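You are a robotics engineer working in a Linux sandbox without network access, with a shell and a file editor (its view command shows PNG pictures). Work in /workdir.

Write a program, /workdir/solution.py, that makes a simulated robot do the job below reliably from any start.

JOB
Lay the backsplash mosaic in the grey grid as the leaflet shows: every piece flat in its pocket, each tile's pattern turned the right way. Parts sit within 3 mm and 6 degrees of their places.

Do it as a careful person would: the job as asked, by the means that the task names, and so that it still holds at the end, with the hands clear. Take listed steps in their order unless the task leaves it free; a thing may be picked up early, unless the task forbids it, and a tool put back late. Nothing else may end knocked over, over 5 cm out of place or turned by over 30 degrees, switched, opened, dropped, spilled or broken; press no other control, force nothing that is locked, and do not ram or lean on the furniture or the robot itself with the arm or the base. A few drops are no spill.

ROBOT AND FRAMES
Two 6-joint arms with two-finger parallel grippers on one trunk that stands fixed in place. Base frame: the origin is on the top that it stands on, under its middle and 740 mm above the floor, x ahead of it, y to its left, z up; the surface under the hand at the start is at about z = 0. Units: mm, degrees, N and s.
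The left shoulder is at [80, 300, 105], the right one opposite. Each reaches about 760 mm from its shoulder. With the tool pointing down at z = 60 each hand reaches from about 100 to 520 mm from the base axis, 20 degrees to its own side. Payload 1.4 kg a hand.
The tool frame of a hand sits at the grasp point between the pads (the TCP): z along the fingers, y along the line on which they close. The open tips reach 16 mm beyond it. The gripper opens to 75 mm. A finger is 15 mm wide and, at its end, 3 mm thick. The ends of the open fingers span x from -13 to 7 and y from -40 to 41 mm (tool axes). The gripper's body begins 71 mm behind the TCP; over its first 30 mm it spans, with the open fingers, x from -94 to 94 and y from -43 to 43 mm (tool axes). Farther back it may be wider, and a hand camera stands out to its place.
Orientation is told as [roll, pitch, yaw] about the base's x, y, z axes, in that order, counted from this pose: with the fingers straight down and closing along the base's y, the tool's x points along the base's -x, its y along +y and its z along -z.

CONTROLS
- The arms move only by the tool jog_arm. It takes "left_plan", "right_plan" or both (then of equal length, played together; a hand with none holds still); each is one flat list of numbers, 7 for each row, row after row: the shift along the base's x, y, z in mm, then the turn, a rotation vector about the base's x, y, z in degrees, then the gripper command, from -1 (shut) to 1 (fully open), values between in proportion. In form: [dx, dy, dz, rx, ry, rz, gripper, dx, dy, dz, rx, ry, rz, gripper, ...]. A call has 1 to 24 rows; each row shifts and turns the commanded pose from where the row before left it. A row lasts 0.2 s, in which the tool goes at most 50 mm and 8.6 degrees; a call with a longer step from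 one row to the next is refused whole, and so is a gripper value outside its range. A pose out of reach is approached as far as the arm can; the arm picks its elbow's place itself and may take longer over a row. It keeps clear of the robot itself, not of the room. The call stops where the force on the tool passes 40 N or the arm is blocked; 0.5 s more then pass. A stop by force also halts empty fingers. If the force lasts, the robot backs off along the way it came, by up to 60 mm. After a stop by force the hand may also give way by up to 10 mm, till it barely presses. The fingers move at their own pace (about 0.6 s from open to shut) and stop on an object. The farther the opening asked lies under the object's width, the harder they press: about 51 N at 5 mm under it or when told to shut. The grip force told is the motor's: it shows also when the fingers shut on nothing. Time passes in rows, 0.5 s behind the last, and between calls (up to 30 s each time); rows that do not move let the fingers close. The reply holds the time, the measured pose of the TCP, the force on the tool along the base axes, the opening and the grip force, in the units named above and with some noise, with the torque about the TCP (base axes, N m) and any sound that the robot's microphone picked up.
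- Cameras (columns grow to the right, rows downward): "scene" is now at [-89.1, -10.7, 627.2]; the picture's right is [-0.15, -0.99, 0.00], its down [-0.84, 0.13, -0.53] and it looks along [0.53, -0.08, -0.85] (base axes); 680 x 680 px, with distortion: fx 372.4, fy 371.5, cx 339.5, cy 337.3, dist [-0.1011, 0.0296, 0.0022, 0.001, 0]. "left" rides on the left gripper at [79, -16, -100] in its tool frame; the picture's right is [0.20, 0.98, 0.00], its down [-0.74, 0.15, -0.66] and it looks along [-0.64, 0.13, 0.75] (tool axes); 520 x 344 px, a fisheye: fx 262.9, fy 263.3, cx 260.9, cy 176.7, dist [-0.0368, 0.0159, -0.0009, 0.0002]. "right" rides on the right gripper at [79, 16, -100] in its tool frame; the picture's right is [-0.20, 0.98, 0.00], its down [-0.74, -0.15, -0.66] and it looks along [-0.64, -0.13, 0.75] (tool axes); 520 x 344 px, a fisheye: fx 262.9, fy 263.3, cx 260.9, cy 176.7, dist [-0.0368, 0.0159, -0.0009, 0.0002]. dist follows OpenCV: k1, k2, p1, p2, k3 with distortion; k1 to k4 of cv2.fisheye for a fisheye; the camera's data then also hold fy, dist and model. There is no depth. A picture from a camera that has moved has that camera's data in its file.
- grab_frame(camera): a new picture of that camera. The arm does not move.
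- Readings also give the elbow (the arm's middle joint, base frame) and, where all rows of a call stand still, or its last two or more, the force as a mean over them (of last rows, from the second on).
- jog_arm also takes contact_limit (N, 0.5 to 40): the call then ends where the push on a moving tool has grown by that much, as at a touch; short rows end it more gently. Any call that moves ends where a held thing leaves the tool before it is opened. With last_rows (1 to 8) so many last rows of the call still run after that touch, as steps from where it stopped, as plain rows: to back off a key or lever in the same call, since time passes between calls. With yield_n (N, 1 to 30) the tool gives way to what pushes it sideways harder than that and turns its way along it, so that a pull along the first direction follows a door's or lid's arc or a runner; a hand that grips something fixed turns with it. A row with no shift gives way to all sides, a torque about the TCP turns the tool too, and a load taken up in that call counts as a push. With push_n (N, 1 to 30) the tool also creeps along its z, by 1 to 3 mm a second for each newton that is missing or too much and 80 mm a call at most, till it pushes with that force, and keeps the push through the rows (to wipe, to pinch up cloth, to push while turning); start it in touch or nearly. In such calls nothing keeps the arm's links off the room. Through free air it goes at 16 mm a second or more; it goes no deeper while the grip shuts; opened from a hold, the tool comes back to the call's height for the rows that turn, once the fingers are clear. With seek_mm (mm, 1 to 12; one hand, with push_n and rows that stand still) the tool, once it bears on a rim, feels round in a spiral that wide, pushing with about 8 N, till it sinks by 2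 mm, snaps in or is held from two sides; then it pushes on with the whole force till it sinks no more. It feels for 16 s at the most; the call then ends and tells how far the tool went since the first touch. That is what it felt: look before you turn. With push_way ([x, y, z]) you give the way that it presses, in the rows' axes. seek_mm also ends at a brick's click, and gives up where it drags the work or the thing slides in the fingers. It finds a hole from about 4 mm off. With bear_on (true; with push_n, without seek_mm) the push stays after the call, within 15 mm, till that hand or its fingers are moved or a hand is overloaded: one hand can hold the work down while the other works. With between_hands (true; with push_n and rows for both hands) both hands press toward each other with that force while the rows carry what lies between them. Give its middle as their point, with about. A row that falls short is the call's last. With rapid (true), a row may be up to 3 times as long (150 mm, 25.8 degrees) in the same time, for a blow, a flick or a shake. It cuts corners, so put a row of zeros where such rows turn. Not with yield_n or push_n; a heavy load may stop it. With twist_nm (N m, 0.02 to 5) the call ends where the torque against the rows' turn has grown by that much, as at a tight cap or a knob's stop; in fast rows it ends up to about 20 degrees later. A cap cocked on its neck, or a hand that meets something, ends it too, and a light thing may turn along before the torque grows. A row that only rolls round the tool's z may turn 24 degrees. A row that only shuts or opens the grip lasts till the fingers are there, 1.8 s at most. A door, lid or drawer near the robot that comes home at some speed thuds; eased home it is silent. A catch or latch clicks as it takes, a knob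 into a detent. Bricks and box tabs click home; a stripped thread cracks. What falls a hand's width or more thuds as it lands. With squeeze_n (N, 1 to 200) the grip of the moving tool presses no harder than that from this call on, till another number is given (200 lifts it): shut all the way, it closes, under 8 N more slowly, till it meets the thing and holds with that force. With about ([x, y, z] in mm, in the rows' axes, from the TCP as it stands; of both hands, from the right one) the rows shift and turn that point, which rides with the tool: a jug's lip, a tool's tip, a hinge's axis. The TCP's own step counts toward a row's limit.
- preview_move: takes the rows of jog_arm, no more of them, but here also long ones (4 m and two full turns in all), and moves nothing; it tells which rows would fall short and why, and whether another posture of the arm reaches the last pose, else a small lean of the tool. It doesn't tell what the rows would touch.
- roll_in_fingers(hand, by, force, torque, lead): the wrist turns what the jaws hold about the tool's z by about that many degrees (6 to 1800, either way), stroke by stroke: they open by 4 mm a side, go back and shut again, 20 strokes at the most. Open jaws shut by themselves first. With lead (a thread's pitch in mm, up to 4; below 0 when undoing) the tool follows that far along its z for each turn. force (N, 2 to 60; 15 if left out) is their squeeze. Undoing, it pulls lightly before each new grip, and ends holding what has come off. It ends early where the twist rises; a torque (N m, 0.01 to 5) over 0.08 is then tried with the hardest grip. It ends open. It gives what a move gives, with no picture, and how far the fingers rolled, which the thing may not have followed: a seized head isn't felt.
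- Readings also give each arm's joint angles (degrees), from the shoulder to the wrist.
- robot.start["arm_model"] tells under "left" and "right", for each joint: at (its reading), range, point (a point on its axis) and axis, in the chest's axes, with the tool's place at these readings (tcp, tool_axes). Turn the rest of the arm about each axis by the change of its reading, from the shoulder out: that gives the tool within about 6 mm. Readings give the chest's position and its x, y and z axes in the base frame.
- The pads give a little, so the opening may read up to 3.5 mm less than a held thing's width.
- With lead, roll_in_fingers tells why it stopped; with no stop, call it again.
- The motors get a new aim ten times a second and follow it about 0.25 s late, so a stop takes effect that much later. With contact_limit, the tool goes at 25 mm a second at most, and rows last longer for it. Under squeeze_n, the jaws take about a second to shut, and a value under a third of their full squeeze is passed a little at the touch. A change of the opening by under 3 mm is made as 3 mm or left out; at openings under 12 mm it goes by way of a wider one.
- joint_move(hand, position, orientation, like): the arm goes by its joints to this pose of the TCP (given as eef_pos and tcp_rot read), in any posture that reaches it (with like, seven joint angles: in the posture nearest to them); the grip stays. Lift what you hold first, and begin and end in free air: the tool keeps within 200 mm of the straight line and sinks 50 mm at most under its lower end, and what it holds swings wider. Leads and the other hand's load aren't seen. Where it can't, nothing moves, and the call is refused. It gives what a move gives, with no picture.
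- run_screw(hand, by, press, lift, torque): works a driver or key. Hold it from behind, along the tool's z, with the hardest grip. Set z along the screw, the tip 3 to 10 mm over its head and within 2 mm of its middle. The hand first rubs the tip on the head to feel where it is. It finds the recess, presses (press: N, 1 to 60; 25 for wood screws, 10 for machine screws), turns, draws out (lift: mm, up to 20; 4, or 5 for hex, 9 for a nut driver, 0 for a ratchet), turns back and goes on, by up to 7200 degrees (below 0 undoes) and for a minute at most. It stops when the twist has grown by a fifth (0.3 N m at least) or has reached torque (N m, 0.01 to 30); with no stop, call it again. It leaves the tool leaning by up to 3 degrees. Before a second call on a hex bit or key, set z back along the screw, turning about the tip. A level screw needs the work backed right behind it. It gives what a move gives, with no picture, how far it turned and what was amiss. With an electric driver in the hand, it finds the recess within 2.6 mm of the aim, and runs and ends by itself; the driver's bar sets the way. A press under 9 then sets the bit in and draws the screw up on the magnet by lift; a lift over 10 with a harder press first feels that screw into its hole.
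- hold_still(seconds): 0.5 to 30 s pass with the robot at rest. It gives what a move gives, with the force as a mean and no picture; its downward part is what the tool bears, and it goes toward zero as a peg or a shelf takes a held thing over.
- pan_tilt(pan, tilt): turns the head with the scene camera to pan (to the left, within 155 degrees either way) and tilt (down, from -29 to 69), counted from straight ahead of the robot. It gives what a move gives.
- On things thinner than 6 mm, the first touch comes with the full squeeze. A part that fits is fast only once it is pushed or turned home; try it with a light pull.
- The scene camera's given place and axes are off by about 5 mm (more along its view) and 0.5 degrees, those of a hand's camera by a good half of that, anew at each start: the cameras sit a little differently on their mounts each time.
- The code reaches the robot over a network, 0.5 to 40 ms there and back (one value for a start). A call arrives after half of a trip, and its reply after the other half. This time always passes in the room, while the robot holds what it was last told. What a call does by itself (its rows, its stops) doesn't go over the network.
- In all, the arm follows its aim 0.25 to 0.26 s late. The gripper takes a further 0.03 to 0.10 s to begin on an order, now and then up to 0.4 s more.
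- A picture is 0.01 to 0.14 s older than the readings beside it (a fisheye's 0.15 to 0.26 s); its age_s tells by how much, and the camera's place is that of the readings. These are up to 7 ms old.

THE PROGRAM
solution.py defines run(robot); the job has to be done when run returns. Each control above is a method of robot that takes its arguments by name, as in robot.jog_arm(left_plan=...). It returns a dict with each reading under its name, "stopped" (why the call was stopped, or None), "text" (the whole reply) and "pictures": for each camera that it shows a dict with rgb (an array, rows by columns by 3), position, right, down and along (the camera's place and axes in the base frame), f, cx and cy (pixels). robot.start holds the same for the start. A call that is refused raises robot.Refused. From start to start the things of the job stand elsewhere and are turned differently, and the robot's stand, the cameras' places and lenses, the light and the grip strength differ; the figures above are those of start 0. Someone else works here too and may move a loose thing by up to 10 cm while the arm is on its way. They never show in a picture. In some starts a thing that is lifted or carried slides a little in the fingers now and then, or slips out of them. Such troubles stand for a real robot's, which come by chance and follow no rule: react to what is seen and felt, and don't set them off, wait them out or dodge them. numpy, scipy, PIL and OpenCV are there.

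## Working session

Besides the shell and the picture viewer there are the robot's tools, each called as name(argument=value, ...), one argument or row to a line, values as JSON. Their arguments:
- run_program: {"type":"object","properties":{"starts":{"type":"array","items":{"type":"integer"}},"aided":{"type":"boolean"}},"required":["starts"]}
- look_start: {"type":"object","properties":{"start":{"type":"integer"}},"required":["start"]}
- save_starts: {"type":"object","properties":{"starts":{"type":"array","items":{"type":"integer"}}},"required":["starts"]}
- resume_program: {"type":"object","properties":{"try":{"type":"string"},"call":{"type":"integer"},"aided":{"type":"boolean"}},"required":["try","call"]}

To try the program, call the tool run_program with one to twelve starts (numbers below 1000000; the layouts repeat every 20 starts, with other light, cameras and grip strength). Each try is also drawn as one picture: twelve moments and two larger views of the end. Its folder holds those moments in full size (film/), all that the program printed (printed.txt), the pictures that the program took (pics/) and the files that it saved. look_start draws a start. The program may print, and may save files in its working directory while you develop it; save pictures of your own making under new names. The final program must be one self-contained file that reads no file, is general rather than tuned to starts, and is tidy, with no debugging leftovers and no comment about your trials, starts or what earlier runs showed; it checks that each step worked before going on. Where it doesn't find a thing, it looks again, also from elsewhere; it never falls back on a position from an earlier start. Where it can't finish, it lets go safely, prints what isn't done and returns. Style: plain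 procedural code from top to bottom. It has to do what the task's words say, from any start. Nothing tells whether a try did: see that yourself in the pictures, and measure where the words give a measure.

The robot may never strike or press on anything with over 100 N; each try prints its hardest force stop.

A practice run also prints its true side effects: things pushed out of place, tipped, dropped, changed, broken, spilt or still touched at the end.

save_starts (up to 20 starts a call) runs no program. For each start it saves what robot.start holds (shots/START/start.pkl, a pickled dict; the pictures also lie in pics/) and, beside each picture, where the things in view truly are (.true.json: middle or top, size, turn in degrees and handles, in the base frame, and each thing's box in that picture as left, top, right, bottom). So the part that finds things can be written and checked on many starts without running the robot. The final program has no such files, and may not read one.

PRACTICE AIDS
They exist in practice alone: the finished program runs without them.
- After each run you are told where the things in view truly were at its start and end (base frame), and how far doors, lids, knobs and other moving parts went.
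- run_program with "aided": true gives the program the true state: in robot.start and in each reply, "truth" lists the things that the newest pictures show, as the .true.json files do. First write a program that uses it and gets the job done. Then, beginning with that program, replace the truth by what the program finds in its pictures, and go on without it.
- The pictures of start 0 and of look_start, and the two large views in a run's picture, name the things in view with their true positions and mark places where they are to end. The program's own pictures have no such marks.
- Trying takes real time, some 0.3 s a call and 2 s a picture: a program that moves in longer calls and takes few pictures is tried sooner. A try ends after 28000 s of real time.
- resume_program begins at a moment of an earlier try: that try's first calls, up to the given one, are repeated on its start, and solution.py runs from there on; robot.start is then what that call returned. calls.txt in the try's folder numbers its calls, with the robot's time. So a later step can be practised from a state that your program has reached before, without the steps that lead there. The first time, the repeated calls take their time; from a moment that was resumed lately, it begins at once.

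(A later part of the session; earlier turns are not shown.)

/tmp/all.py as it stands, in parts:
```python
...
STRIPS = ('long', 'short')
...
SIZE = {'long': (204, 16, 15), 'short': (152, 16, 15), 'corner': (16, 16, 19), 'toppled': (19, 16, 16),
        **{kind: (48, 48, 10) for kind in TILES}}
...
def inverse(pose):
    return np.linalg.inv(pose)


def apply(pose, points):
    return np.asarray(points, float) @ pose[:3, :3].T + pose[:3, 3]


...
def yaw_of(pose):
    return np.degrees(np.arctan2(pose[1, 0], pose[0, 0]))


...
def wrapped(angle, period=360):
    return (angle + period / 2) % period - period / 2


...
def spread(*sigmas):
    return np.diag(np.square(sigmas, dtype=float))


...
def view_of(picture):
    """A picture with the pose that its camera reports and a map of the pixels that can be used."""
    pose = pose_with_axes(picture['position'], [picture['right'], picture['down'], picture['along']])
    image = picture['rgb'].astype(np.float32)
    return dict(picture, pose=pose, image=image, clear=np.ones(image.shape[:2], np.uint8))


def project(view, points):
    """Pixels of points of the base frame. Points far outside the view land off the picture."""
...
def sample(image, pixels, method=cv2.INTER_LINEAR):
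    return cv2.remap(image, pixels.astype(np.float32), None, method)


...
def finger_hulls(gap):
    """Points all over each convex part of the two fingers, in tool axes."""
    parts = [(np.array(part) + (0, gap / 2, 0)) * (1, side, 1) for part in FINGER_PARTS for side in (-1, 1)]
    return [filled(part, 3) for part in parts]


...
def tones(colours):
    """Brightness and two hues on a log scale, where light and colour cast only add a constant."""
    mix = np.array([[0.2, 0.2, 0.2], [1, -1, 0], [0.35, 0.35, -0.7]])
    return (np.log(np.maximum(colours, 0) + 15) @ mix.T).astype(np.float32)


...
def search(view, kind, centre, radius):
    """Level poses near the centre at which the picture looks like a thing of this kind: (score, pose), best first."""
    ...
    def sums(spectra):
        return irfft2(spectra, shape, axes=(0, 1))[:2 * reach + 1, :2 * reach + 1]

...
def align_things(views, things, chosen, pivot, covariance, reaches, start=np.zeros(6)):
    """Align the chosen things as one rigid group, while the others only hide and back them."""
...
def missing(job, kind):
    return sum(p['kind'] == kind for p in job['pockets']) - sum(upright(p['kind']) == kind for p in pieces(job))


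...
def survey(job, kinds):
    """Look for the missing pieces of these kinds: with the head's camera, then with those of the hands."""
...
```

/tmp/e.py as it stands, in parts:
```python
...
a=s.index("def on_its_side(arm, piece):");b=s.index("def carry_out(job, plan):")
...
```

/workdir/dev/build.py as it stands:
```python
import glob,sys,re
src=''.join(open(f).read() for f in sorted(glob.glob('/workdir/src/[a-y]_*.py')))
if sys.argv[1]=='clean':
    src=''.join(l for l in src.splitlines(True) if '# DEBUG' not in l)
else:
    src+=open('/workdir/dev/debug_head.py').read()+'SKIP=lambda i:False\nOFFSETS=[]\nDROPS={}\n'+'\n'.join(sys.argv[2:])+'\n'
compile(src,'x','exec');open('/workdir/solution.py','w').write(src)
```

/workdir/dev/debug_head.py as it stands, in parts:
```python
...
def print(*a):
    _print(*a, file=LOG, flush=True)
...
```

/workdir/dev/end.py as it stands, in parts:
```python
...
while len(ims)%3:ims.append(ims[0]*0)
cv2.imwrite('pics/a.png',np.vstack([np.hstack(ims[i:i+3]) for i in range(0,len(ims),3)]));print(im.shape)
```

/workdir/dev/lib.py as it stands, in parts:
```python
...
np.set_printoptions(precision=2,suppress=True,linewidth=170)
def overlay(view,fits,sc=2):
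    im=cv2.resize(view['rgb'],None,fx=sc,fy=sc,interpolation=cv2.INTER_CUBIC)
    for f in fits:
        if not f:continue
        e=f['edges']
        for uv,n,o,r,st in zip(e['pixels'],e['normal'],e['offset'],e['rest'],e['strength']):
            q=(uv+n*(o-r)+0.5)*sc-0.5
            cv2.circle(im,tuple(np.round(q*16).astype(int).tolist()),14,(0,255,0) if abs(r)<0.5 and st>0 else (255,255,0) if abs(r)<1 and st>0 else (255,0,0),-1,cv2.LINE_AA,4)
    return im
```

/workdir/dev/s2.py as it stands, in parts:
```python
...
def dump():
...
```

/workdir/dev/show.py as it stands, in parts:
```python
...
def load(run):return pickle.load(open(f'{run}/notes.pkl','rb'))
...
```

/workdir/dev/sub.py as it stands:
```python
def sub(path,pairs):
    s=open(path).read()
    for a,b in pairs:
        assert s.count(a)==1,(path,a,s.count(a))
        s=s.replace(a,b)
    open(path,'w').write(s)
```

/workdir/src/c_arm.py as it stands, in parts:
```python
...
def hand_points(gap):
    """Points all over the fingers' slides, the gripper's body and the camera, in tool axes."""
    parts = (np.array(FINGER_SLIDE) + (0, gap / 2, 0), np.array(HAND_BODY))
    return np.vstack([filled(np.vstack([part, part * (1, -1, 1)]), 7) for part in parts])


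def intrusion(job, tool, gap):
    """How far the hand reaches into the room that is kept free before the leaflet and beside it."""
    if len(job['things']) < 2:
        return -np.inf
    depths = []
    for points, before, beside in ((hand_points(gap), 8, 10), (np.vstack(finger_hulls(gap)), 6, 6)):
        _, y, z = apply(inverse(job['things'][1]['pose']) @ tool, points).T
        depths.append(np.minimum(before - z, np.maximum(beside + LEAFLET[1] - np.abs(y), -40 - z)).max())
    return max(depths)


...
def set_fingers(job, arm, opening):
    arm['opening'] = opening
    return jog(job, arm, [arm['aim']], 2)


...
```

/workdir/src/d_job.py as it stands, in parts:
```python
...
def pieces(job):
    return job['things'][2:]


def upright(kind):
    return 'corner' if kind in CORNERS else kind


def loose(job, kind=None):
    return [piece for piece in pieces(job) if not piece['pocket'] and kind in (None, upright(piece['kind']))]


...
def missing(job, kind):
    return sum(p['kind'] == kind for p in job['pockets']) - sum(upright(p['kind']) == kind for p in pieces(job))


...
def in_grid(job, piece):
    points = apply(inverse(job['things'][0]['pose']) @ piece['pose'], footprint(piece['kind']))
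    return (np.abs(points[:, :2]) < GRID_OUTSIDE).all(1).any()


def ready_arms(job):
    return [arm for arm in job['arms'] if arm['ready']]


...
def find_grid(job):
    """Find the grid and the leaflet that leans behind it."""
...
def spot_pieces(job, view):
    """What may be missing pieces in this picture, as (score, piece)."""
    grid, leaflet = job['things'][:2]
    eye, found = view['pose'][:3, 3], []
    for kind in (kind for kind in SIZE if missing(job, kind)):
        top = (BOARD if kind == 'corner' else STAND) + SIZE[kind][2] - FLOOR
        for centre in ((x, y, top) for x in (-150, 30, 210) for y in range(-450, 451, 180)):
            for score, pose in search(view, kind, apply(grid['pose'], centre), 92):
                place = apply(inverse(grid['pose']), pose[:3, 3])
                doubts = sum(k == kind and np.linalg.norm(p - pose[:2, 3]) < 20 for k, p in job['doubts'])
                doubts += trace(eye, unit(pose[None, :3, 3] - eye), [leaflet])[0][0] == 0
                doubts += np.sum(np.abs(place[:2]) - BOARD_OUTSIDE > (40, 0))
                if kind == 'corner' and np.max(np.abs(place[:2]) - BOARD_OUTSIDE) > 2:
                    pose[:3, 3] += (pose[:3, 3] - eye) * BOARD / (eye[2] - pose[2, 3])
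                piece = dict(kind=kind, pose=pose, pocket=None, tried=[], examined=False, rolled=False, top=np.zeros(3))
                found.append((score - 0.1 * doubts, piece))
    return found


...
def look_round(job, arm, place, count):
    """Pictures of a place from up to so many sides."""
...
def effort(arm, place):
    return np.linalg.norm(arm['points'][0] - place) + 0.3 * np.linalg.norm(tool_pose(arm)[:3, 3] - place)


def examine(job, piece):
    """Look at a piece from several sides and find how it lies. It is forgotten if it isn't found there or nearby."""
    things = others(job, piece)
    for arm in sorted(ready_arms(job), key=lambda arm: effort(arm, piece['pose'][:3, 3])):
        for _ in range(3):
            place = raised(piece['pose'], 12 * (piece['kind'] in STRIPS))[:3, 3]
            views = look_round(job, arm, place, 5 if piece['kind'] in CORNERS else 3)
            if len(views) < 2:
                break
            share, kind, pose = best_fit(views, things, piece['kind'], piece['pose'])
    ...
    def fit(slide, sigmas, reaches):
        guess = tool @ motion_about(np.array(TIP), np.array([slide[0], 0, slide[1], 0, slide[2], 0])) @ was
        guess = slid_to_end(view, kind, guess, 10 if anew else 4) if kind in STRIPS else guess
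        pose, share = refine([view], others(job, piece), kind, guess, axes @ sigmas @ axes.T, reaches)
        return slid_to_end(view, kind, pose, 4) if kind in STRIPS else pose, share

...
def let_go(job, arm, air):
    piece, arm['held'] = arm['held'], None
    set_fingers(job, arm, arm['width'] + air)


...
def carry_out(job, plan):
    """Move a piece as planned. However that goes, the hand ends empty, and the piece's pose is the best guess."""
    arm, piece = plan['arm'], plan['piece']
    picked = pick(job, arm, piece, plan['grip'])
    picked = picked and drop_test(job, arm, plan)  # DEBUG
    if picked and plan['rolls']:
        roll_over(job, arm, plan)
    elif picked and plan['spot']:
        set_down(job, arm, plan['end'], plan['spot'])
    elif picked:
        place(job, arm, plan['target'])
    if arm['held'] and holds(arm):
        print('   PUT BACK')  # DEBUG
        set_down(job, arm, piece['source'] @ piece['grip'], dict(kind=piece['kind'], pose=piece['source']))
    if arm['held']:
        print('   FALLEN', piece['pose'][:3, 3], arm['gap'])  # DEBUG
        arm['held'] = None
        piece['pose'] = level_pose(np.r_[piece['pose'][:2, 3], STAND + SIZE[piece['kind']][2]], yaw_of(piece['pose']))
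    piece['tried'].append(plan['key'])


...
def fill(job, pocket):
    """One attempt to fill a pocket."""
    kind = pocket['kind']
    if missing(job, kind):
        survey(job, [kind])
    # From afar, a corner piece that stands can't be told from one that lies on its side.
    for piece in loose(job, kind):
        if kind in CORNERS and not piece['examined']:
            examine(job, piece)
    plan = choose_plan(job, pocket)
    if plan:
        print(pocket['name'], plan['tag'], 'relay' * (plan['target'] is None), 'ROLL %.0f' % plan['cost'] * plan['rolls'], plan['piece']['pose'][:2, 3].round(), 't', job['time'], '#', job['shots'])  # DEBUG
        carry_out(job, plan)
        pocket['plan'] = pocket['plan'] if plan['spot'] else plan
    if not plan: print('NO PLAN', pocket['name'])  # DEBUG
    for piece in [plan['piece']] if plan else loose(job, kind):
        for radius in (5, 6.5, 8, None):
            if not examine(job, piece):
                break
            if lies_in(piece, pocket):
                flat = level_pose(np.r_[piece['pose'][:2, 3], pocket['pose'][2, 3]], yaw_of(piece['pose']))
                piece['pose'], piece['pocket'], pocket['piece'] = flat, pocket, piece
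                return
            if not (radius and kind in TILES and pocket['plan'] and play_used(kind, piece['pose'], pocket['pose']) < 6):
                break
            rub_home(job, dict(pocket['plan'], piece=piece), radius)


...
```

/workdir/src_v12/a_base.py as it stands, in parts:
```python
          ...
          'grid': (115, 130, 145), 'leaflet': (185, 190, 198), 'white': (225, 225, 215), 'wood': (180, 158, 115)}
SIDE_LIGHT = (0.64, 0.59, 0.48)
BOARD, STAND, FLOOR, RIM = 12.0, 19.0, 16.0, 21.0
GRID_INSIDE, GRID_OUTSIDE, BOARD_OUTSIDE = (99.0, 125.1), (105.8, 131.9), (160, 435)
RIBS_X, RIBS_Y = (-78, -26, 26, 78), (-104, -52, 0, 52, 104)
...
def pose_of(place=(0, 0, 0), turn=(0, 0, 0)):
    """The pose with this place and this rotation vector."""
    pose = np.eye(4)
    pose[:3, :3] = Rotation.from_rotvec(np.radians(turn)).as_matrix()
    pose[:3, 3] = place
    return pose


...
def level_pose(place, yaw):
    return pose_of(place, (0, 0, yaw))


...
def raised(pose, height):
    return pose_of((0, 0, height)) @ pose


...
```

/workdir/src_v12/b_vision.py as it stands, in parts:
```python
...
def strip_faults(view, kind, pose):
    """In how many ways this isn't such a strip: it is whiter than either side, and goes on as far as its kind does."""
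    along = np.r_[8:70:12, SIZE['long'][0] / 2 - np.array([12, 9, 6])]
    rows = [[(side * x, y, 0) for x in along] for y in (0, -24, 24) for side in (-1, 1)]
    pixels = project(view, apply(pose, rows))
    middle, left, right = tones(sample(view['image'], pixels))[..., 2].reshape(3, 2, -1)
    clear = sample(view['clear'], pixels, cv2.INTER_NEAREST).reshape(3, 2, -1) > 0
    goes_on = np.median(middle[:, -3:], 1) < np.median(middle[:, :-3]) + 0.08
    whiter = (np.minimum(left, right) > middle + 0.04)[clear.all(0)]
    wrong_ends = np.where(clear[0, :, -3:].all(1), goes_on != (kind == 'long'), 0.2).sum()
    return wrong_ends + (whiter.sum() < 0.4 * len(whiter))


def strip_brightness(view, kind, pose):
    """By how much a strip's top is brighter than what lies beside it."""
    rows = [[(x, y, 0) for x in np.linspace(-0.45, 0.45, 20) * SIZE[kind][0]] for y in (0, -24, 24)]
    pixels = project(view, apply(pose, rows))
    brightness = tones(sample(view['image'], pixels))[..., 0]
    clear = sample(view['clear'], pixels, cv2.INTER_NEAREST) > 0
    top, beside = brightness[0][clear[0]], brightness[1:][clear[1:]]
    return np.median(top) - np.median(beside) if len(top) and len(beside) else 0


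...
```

```bash
cd /workdir && python3 - <<'E'
import sys;sys.path.insert(0,'dev')
from sub import sub
sub('src/d_job.py',[("    piece, arm['held'] = arm['held'], None\n    set_fingers(job, arm, arm['width']","    arm['held'] = None\n    set_fingers(job, arm, arm['width']")])
sub('src/c_arm.py',[("""    for points, before, beside in ((hand_points(gap), 8, 10), (np.vstack(finger_hulls(gap)), 6, 6)):
""","""    for points, before, beside, behind in ((hand_points(gap), 8, 10, 40), (np.vstack(finger_hulls(gap)), 6, 6, 90)):
"""),("np.abs(y), -40 - z)).max())","np.abs(y), -behind - z)).max())")])
E
cat runs/027_start141/pics/013_scene.json | head -40 | tr -d ' \n'; echo
cat > dev/heads.py <<'E'
import sys;sys.path.insert(0,'dev')
import lib,json,os
from lib import *
def picture(f):
    j=json.load(open(f[:-4]+'.json'));j['rgb']=cv2.imread(f)[...,::-1].copy();return j
def cached():
    return pickle.load(open('dev/heads.pkl','rb'))
def getv(f,pose):
    v=view_of(picture(f));v['pose']=pose;return v
if __name__=='__main__':
    out=cached() if os.path.exists('dev/heads.pkl') else {}
    for run in sorted(glob.glob('runs/*'),reverse=True):
        s=int(run.split('start')[1])
        fs=[f for f in sorted(glob.glob(run+'/pics/0[0-3]?_scene.png')) if '000_' not in f][1:4]
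        if s in out or not fs:continue
        job=dict(things=[]);lib.head_views=lambda job:[view_of(picture(f)) for f in fs]
        if not find_grid(job):print('no grid',run);continue
        vs=[]
        for f in fs:
            v=view_of(picture(f));fit=align_things([v],job['things'],[0],v['pose'][:3,3],spread(6,6,6,.6,.6,.6),(8,5,3,2))
            vs.append((f,inverse(fit['motion'])@v['pose'] if fit and fit['share']>.6 else v['pose']))
        out[s]=dict(things=job['things'],views=vs)
    pickle.dump(out,open('dev/heads.pkl','wb'));print(len(out),sum(len(o['views']) for o in out.values()))
E
sed -i 's/^def overlay/def _unused():pass\ndef overlay/' dev/lib.py; time OMP_NUM_THREADS=1 python3 dev/heads.py 2>&1 | grep -v "^grid\|^  *#" | tail
```

```text
{"position":[-103.2,-19.9,618.1],"right":[-0.3296,-0.9441,0.0],"down":[-0.866,0.3024,-0.3982],"along":[0.3759,-0.1312,-0.9173],"f":295.0,"cx":339.5,"cy":337.3,"fy":294.2,"dist":[-0.1011,0.0296,0.0022,0.001,0],"model":"radial","age_s":0.124}
76 145
real	0m47.182s
user	0m46.251s
sys	0m0.416s
```

```bash
cd /workdir && cat > dev/q3.py <<'E'
from heads import *
H=cached()
def contrast(view,pose,along):
    near=np.sign(apply(inverse(pose),view['pose'][:3,3])[1])
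    rows=[[(x,y,z) for x in along] for y,z in ((0,0),(14*near,-22),(-15*near,0))]
    px=project(view,apply(pose,rows));t=tones(sample(view['image'],px))
    d=t[1:]-t[0]
    return (d[...,2]-0.3*np.maximum(d[...,0],0)).min(0),sample(view['clear'],px,cv2.INTER_NEAREST).all(0)
along=np.arange(-180,181,4);R=[]
for s,o in sorted(H.items()):
    g=o['things'][0]['pose']
    for f,p in o['views']:
        v=getv(f,p)
        for kind,y in (('long',395),('short',345),('short',-345),('long',-395)):
            c0=apply(g,(0,y,18));res={}
            for k in STRIPS:
                m=[(sc,q) for sc,q in search(v,k,c0,40) if abs(q[1,3]-c0[1])<12 and abs(wrapped(yaw_of(q),180))<8]
                res[k]=m[0] if m else (0,None)
            R.append((s,f,p,kind,y,res))
pickle.dump(R,open('dev/q3.pkl','wb'))
E
time OMP_NUM_THREADS=1 python3 dev/q3.py; cat > dev/q4.py <<'E'
from heads import *
R=pickle.load(open('dev/q3.pkl','rb'))
o={'long':'short','short':'long'}
print(len(R),'right<0.68',sum(r[5][r[3]][0]<0.68 for r in R),'wrong>0.68',[(r[0],r[4],round(r[5][o[r[3]]][0],2),round(r[5][r[3]][0],2)) for r in R if r[5][o[r[3]]][0]>0.62])
E
python3 dev/q4.py
```

```text
580 right<0.68 160 wrong>0.68 [(63, -345, np.float64(0.62), np.float64(0.5)), (76, -345, np.float64(0.64), np.float64(0.83)), (86, -395, np.float64(0.65), np.float64(0.62)), (96, -345, np.float64(0.63), np.float64(0.8)), (99, 345, np.float64(0.69), np.float64(0.87)), (99, 345, np.float64(0.69), np.float64(0.83)), (141, 395, np.float64(0.8), np.float64(0.55)), (141, 395, np.float64(0.78), np.float64(0.52)), (141, 395, np.float64(0.8), np.float64(0.54))]
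real	1m59.051s
user	1m58.931s
sys	0m0.096s
```

```bash
cd /workdir && cat > dev/newstrip.py <<'E'
from heads import *
def strip_extent(views, pose, W=0.3, T=0.4):
    along, evidence, seen = np.arange(-182, 183, 4), 0, 0
    for view in views:
        near = np.sign(apply(inverse(pose), view['pose'][:3, 3])[1])
        pixels = project(view, apply(pose, [[(x, y, z) for x in along] for y, z in ((0, 0), (14 * near, -22), (-15 * near, 0))]))
        top, *sides = tones(sample(view['image'], pixels))
        whiter = np.min([(side - top)[:, 2] - W * np.maximum(side - top, 0)[:, 0] for side in sides], 0)
        clear = sample(view['clear'], pixels, cv2.INTER_NEAREST).all(0)
        core = whiter[clear & (np.abs(along) < 60)]
        if len(core) > 5 and np.median(core) > 0.04:
            evidence, seen = evidence + clear * np.clip(whiter / (T * np.median(core)) - 1, -1, 1), seen + clear
    evidence = np.zeros(len(along)) + evidence / np.maximum(seen, 1)
    slides = np.arange(-72, 73, 4)
    covered = {kind: (np.abs(along - slides[:, None]) < SIZE[kind][0] / 2) @ evidence * 4 for kind in STRIPS}
    return {kind: (sums.max(), slides[sums > sums.max() - 0.5].mean()) for kind, sums in covered.items()}
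E
cat > dev/q5.py <<'E'
from newstrip import *
R=pickle.load(open('dev/q3.pkl','rb'));o={'long':'short','short':'long'};V={}
for W,T in ((0.3,0.4),(0.15,0.4),(0.3,0.3),(0,0.4)):
  A=[];last=None
  for s,f,p,kind,y,res in R:
    if f!=last:v=getv(f,p);last=f
    for k in STRIPS:
        if res[k][1] is not None and max(res[k][0],res[o[k]][0])>0.5:
            e=strip_extent([v],res[k][1],W,T);A.append((round(e[kind][0]-e[o[kind]][0]),s,f[-13:-10],y,k,round(e[kind][0])))
  A.sort();a=np.array([x[0] for x in A]);print(W,T,len(a),np.percentile(a,(1,3,10,30,50)),A[:14])
  print('  141:',[x[0] for x in A if x[1]==141])
E
OMP_NUM_THREADS=1 python3 dev/q5.py
```

```text
0.3 0.4 936 [-22.  -2.  28.  37.  42.] [(-48, 63, '016', -395, 'long', 67), (-48, 63, '016', -395, 'short', 66), (-46, 83, '017', -395, 'long', 101), (-46, 83, '017', -395, 'short', 101), (-38, 62, '012', -395, 'short', 105), (-35, 48, '012', -395, 'long', 101), (-27, 63, '012', -395, 'long', 125), (-26, 63, '012', -395, 'short', 126), (-25, 47, '020', -395, 'short', 120), (-22, 106, '021', -395, 'long', 121), (-22, 110, '013', 395, 'short', 123), (-21, 45, '012', -395, 'short', 126), (-16, 87, '021', -395, 'long', 136), (-13, 61, '020', -395, 'long', 121)]
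  141: [-9, -8, -7, -7, -7, -6, 36, 37, 39, 40, 43, 43, 46, 47, 48, 48]
0.15 0.4 936 [-21.    -1.95  20.    35.5   41.  ] [(-47, 63, '016', -395, 'long', 67), (-47, 63, '016', -395, 'short', 66), (-46, 83, '017', -395, 'long', 101), (-46, 83, '017', -395, 'short', 101), (-38, 62, '012', -395, 'short', 105), (-35, 48, '012', -395, 'long', 101), (-26, 63, '012', -395, 'long', 126), (-26, 63, '012', -395, 'short', 126), (-22, 106, '021', -395, 'long', 121), (-21, 45, '012', -395, 'short', 126), (-21, 47, '020', -395, 'short', 123), (-20, 110, '013', 395, 'short', 126), (-16, 87, '021', -395, 'long', 136), (-13, 61, '020', -395, 'long', 121)]
  141: [-9, -8, -7, -7, -7, -6, 33, 34, 34, 35, 36, 38, 46, 47, 48, 48]
0.3 0.3 936 [-13.65   0.    23.    34.    41.  ] [(-47, 63, '016', -395, 'long', 70), (-47, 63, '016', -395, 'short', 70), (-45, 83, '017', -395, 'long', 104), (-45, 83, '017', -395, 'short', 104), (-35, 62, '012', -395, 'short', 113), (-30, 48, '012', -395, 'long', 113), (-23, 63, '012', -395, 'short', 129), (-22, 63, '012', -395, 'long', 130), (-17, 47, '020', -395, 'short', 134), (-14, 106, '021', -395, 'long', 137), (-13, 61, '020', -395, 'long', 124), (-13, 61, '020', -395, 'short', 121), (-13, 110, '013', 395, 'short', 139), (-12, 45, '012', -395, 'short', 140)]
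  141: [4, 5, 6, 7, 7, 8, 33, 34, 37, 37, 41, 41, 45, 46, 48, 48]
0 0.4 936 [-18.95  -2.95   9.    34.    39.  ] [(-47, 63, '016', -395, 'long', 67), (-47, 63, '016', -395, 'short', 66), (-46, 83, '017', -395, 'long', 101), (-46, 83, '017', -395, 'short', 101), (-38, 62, '012', -395, 'short', 105), (-35, 48, '012', -395, 'long', 101), (-26, 63, '012', -395, 'long', 126), (-26, 63, '012', -395, 'short', 126), (-21, 106, '021', -395, 'long', 122), (-20, 45, '012', -395, 'short', 127), (-17, 110, '013', 395, 'short', 128), (-16, 87, '021', -395, 'long', 136), (-15, 47, '020', -395, 'short', 129), (-13, 61, '020', -395, 'long', 121)]
  141: [-9, -8, -7, -7, -7, -6, 20, 23, 23, 24, 25, 26, 46, 47, 48, 48]
```

```bash
cd /workdir && cat > dev/q6.py <<'E'
from newstrip import *
R=pickle.load(open('dev/q3.pkl','rb'));ims=[];seen=set()
for s,f,p,kind,y,res in R:
    if (s,y) in ((63,-395),(83,-395),(62,-395),(48,-395),(106,-395),(110,395),(141,395),(45,-395)) and (s,y) not in seen and res['short'][1] is not None:
        seen.add((s,y));v=getv(f,p);q=res['short'][1]
        G=np.moveaxis(np.mgrid[-60:60:0.5,-182:182:0.5,0:1],0,-1)[:,:,0][...,[1,0,2]]
        im=sample(v['image'],project(v,apply(q,G)),cv2.INTER_CUBIC).clip(0,255).astype(np.uint8)[...,::-1].copy();cv2.putText(im,str(s),(5,20),0,0.7,(255,0,255),2);ims.append(im)
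cv2.imwrite('pics/a.png',np.vstack([np.hstack(ims[i:i+2]) for i in range(0,len(ims)-1,2)]))
E
OMP_NUM_THREADS=1 python3 dev/q6.py
```

```text
(no output)
```

View /workdir/pics/a.png

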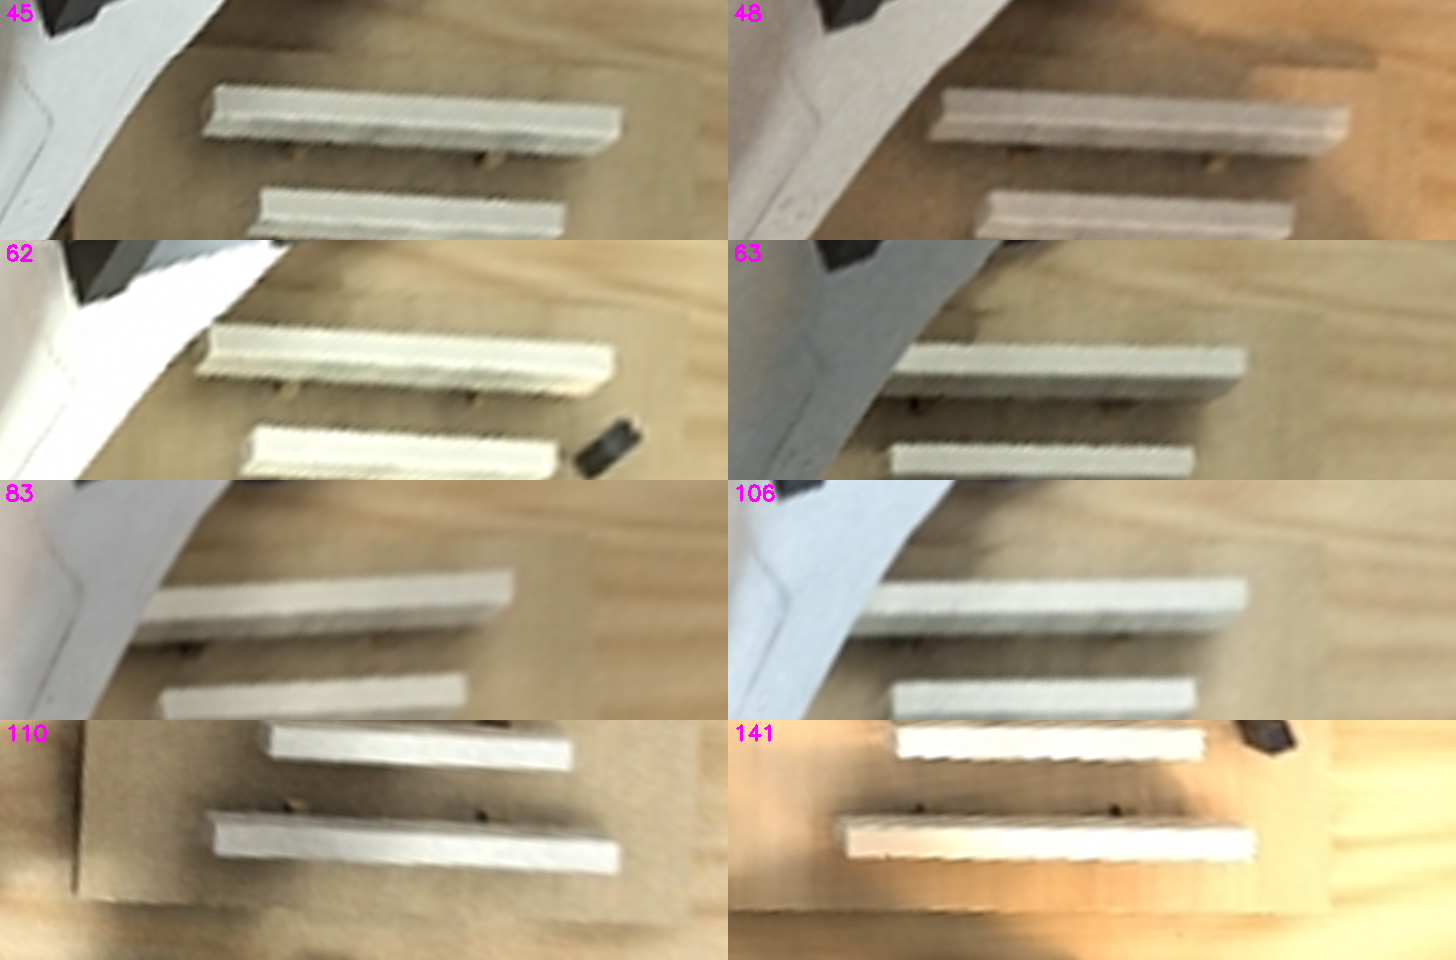

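```bash
cd /workdir && sed -n '/^def fill/,$p' src/d_job.py | grep -n "DEBUG\|SKIP" | cut -c1-200; python3 - <<'E'
import sys;sys.path.insert(0,'dev')
from sub import sub
sub('src/b_vision.py',[
("""    middle, left, right = tones(sample(view['image'], pixels))[..., 2].reshape(3, 2, -1)
    clear = sample(view['clear'], pixels, cv2.INTER_NEAREST).reshape(3, 2, -1) > 0
    goes_on = np.median(middle[:, -3:], 1) < np.median(middle[:, :-3]) + 0.08
""","""    seen = tones(sample(view['image'], pixels)).reshape(3, 2, -1, 3)
    (middle, left, right), lead = seen[..., 2], ((seen[0] - seen[1:]) @ PALENESS).min(0)
    clear = sample(view['clear'], pixels, cv2.INTER_NEAREST).reshape(3, 2, -1) > 0
    goes_on = np.median(middle[:, -3:], 1) < np.median(middle[:, :-3]) + 0.08
    goes_on |= np.median(lead[:, -3:], 1) > max(0.06, 0.5 * np.median(lead[:, :-3]))
"""),
("""def strip_brightness(view, kind, pose):
""","""def strip_cover(view, pose, along):
    \"\"\"For these places along a strip: 1 where it is paler than both its sides, -1 where it isn't, 0 where hidden.\"\"\"
    near, options = np.sign(apply(inverse(pose), view['pose'][:3, 3])[1]), []
    rows = [[(x, y, z) for x in along] for y, z in ((0, 0), (15 * near, BOARD - STAND - 15), (-15 * near, 0))]
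    for aside, turn in product(range(-12, 13, 3), np.linspace(-4.5, 4.5, 7)):
        pixels = project(view, apply(pose @ level_pose((0, aside, 0), turn), rows))
        seen = tones(sample(view['image'], pixels))
        clear = sample(view['clear'], pixels, cv2.INTER_NEAREST).all(0)
        lead = ((seen[0] - seen[1:]) @ PALENESS).min(0)
        options.append((np.clip(lead, 0, 0.25) @ clear, lead, clear))
    _, lead, clear = max(options, key=lambda option: option[0])
    core = lead[clear & (np.abs(along) < 50)]
    usual = np.median(core) if len(core) > 5 else 0
    return clear * np.clip(lead / (0.35 * usual) - 1, -1, 1) if usual > 0.05 else 0 * along


def strip_brightness(view, kind, pose):
"""),
])
sub('src/a_base.py',[("SIDE_LIGHT = (0.64, 0.59, 0.48)\n","SIDE_LIGHT = (0.64, 0.59, 0.48)\nPALENESS = np.array([0.4, 0, -1])  # of tones: a strip is brighter and less yellow than wood\n")])
sub('src/d_job.py',[
("""    return sum(p['kind'] == kind for p in job['pockets']) - sum(upright(p['kind']) == kind for p in pieces(job))
""","""    needed = sum(pocket['kind'] == kind for pocket in job['pockets'])
    return max(0, needed - sum(upright(piece['kind']) == kind for piece in pieces(job)))
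"""),
("""                piece = dict(kind=kind, pose=pose, pocket=None, tried=[], examined=False, rolled=False, top=np.zeros(3))
""","""                piece = dict(kind=kind, pose=pose, pocket=None, tried=[], examined=False, measured=False,
                             rolled=False, top=np.zeros(3))
"""),
("""def examine(job, piece):
""","""def measure_strip(job, piece):
    \"\"\"Look at a strip from all sides to settle its length, since from afar an end may be hidden or lie in shade.\"\"\"
    along, slides, place = np.arange(-182, 183, 4), np.arange(-72, 73, 4), raised(piece['pose'], 20)[:3, 3]
    for arm in sorted(ready_arms(job), key=lambda arm: effort(arm, place)):
        covers = [strip_cover(view, piece['pose'], along) for view in look_round(job, arm, place, 5)]
        if len(covers) > 1:
            cover = np.sum(covers, 0) / np.maximum(np.count_nonzero(covers, 0), 1)
            fits = {kind: 4 * (np.abs(along - slides[:, None]) < SIZE[kind][0] / 2) @ cover for kind in STRIPS}
            kind = max(STRIPS, key=lambda kind: fits[kind].max())
            print('   MEASURE', piece['kind'], piece['pose'][:2, 3].round(), {k: (round(f.max()), slides[f.argmax()]) for k, f in fits.items()}, len(covers), job['shots'], ''.join('#' if c > 0.5 else '+' if c > 0 else ' ' if c == 0 else '-' if c > -0.5 else '.' for c in cover))  # DEBUG
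            if fits[kind].max() > max(100, fits[piece['kind']].max() + 12):
                piece.update(kind=kind, pose=piece['pose'] @ pose_of((slides[fits[kind].argmax()], 0, 0)))
            break
    piece['measured'] = True


def examine(job, piece):
"""),
("""    # From afar, a corner piece that stands can't be told from one that lies on its side.
""","""    for piece in loose(job) if kind in STRIPS else ():
        if piece['kind'] in STRIPS and not (piece['measured'] or in_grid(job, piece)):
            measure_strip(job, piece)
    # From afar, a corner piece that stands can't be told from one that lies on its side.
"""),
])
E
sed -n '/^def fill/,$p' src/d_job.py | cut -c1-160; OMP_NUM_THREADS=1 python3 dev/q3.py; python3 dev/q4.py
```

```text
12:        print(pocket['name'], plan['tag'], 'relay' * (plan['target'] is None), 'ROLL %.0f' % plan['cost'] * plan['rolls'], plan['piece']['pose'][:2, 3].round(), 't', job['time'], '#', job['shots'])
15:    if not plan: print('NO PLAN', pocket['name'])  # DEBUG
36:        print('verify', pocket['name'], round(share, 2))  # DEBUG
46:    begin_notes(job)  # DEBUG
55:    setup_test(job)  # DEBUG
61:            if SKIP([p is pocket for p in job['pockets']].index(True)): continue  # DEBUG
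63:                if _ >= ATTEMPTS: break  # DEBUG
70:        if all(p['piece'] or SKIP(i) for i, p in enumerate(job['pockets'])): break  # DEBUG
def fill(job, pocket):
    """One attempt to fill a pocket."""
    kind = pocket['kind']
    if missing(job, kind):
        survey(job, [kind])
    for piece in loose(job) if kind in STRIPS else ():
        if piece['kind'] in STRIPS and not (piece['measured'] or in_grid(job, piece)):
            measure_strip(job, piece)
    # From afar, a corner piece that stands can't be told from one that lies on its side.
    for piece in loose(job, kind):
        if kind in CORNERS and not piece['examined']:
            examine(job, piece)
    plan = choose_plan(job, pocket)
    if plan:
        print(pocket['name'], plan['tag'], 'relay' * (plan['target'] is None), 'ROLL %.0f' % plan['cost'] * plan['rolls'], plan['piece']['pose'][:2, 3].round(),
        carry_out(job, plan)
        pocket['plan'] = pocket['plan'] if plan['spot'] else plan
    if not plan: print('NO PLAN', pocket['name'])  # DEBUG
    for piece in [plan['piece']] if plan else loose(job, kind):
        for radius in (5, 6.5, 8, None):
            if not examine(job, piece):
                break
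            if lies_in(piece, pocket):
                flat = level_pose(np.r_[piece['pose'][:2, 3], pocket['pose'][2, 3]], yaw_of(piece['pose']))
                piece['pose'], piece['pocket'], pocket['piece'] = flat, pocket, piece
                return
            if not (radius and kind in TILES and pocket['plan'] and play_used(kind, piece['pose'], pocket['pose']) < 6):
                break
            rub_home(job, dict(pocket['plan'], piece=piece), radius)


def verify(job):
    """Look the mosaic over, and strike off the pieces that don't lie in their pockets after all."""
    views = [look(job, arm) for arm in ready_arms(job) for _ in tour(job, arm, 3)]
    for pocket in (pocket for pocket in job['pockets'] if pocket['piece']):
        piece = pocket['piece']
        pose, share = refine(views, others(job, piece), piece['kind'], piece['pose'],
                             spread(2, 2, 2, 3, 3, 3), (4, 3, 2, 2))
        print('verify', pocket['name'], round(share, 2))  # DEBUG
        if share < 0.7 or not lies_in(dict(piece, pose=pose), pocket):
            piece['pocket'] = pocket['piece'] = None
            if examine(job, piece) and lies_in(piece, pocket):
                piece['pocket'], pocket['piece'] = pocket, piece


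def run(robot):
    job = dict(robot=robot, arms=[make_arm(robot.start, name) for name in ('left', 'right')],
               things=[], doubts=[], spots=[])
    begin_notes(job)  # DEBUG
    if not find_grid(job):
        print('Not done: the grid was not found.')
        return
    grid = job['things'][0]['pose']
    job['pockets'] = [dict(kind=kind, name=f'{kind} piece at ({x}, {y})', piece=None, plan=None,
                           pose=grid @ level_pose((x, y, SIZE[kind][2]), yaw))
                      for step in STEPS for kind, x, y, yaw in step]
    survey(job, SIZE)
    setup_test(job)  # DEBUG
    for arm in job['arms']:
        arm['ready'] = calibrate(job, arm) or calibrate(job, arm)
    attempts = 0
    for _ in range(2):
        for pocket in job['pockets']:
            if SKIP([p is pocket for p in job['pockets']].index(True)): continue  # DEBUG
            for _ in range(9):
                if _ >= ATTEMPTS: break  # DEBUG
                if not pocket['piece'] and attempts < 60:
                    attempts += 1
                    fill(job, pocket)
        verify(job)
        if all(pocket['piece'] for pocket in job['pockets']):
            break
        if all(p['piece'] or SKIP(i) for i, p in enumerate(job['pockets'])): break  # DEBUG
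    make_room(job, None)
    for pocket in job['pockets']:
        if not pocket['piece']:
            print(f"Not done: the {pocket['name']} of the grid isn't laid.")
580 right<0.68 157 wrong>0.68 [(63, -345, np.float64(0.62), np.float64(0.5)), (76, -345, np.float64(0.64), np.float64(0.83)), (86, -395, np.float64(0.65), np.float64(0.62)), (96, -345, np.float64(0.63), np.float64(0.8)), (99, 345, np.float64(0.69), np.float64(0.87)), (99, 345, np.float64(0.69), np.float64(0.83))]
```

```bash
cd /workdir && cat > dev/stress3.txt <<'E'
def fill(job, pocket):
    if any(missing(job, k) for k in STRIPS): survey(job, STRIPS)
    rnd = np.random.default_rng(job['shots'] + int(job['time']))
    for piece in [p for p in loose(job) if p['kind'] in STRIPS]:
        was = piece['kind'], piece['pose']
        piece.update(kind=STRIPS[was[0] == 'long'], pose=piece['pose'] @ pose_of((rnd.choice([-26, 26]), 0, 0)))
        measure_strip(job, piece)
        print('   RESULT', was[0], piece['kind'], (piece['pose'] - was[1])[:2, 3], apply(inverse(job['things'][0]['pose']), piece['pose'][:3, 3]))
    raise SystemExit
E
python3 dev/build.py debug "$(cat dev/stress3.txt)"
```

```text
(no output)
```

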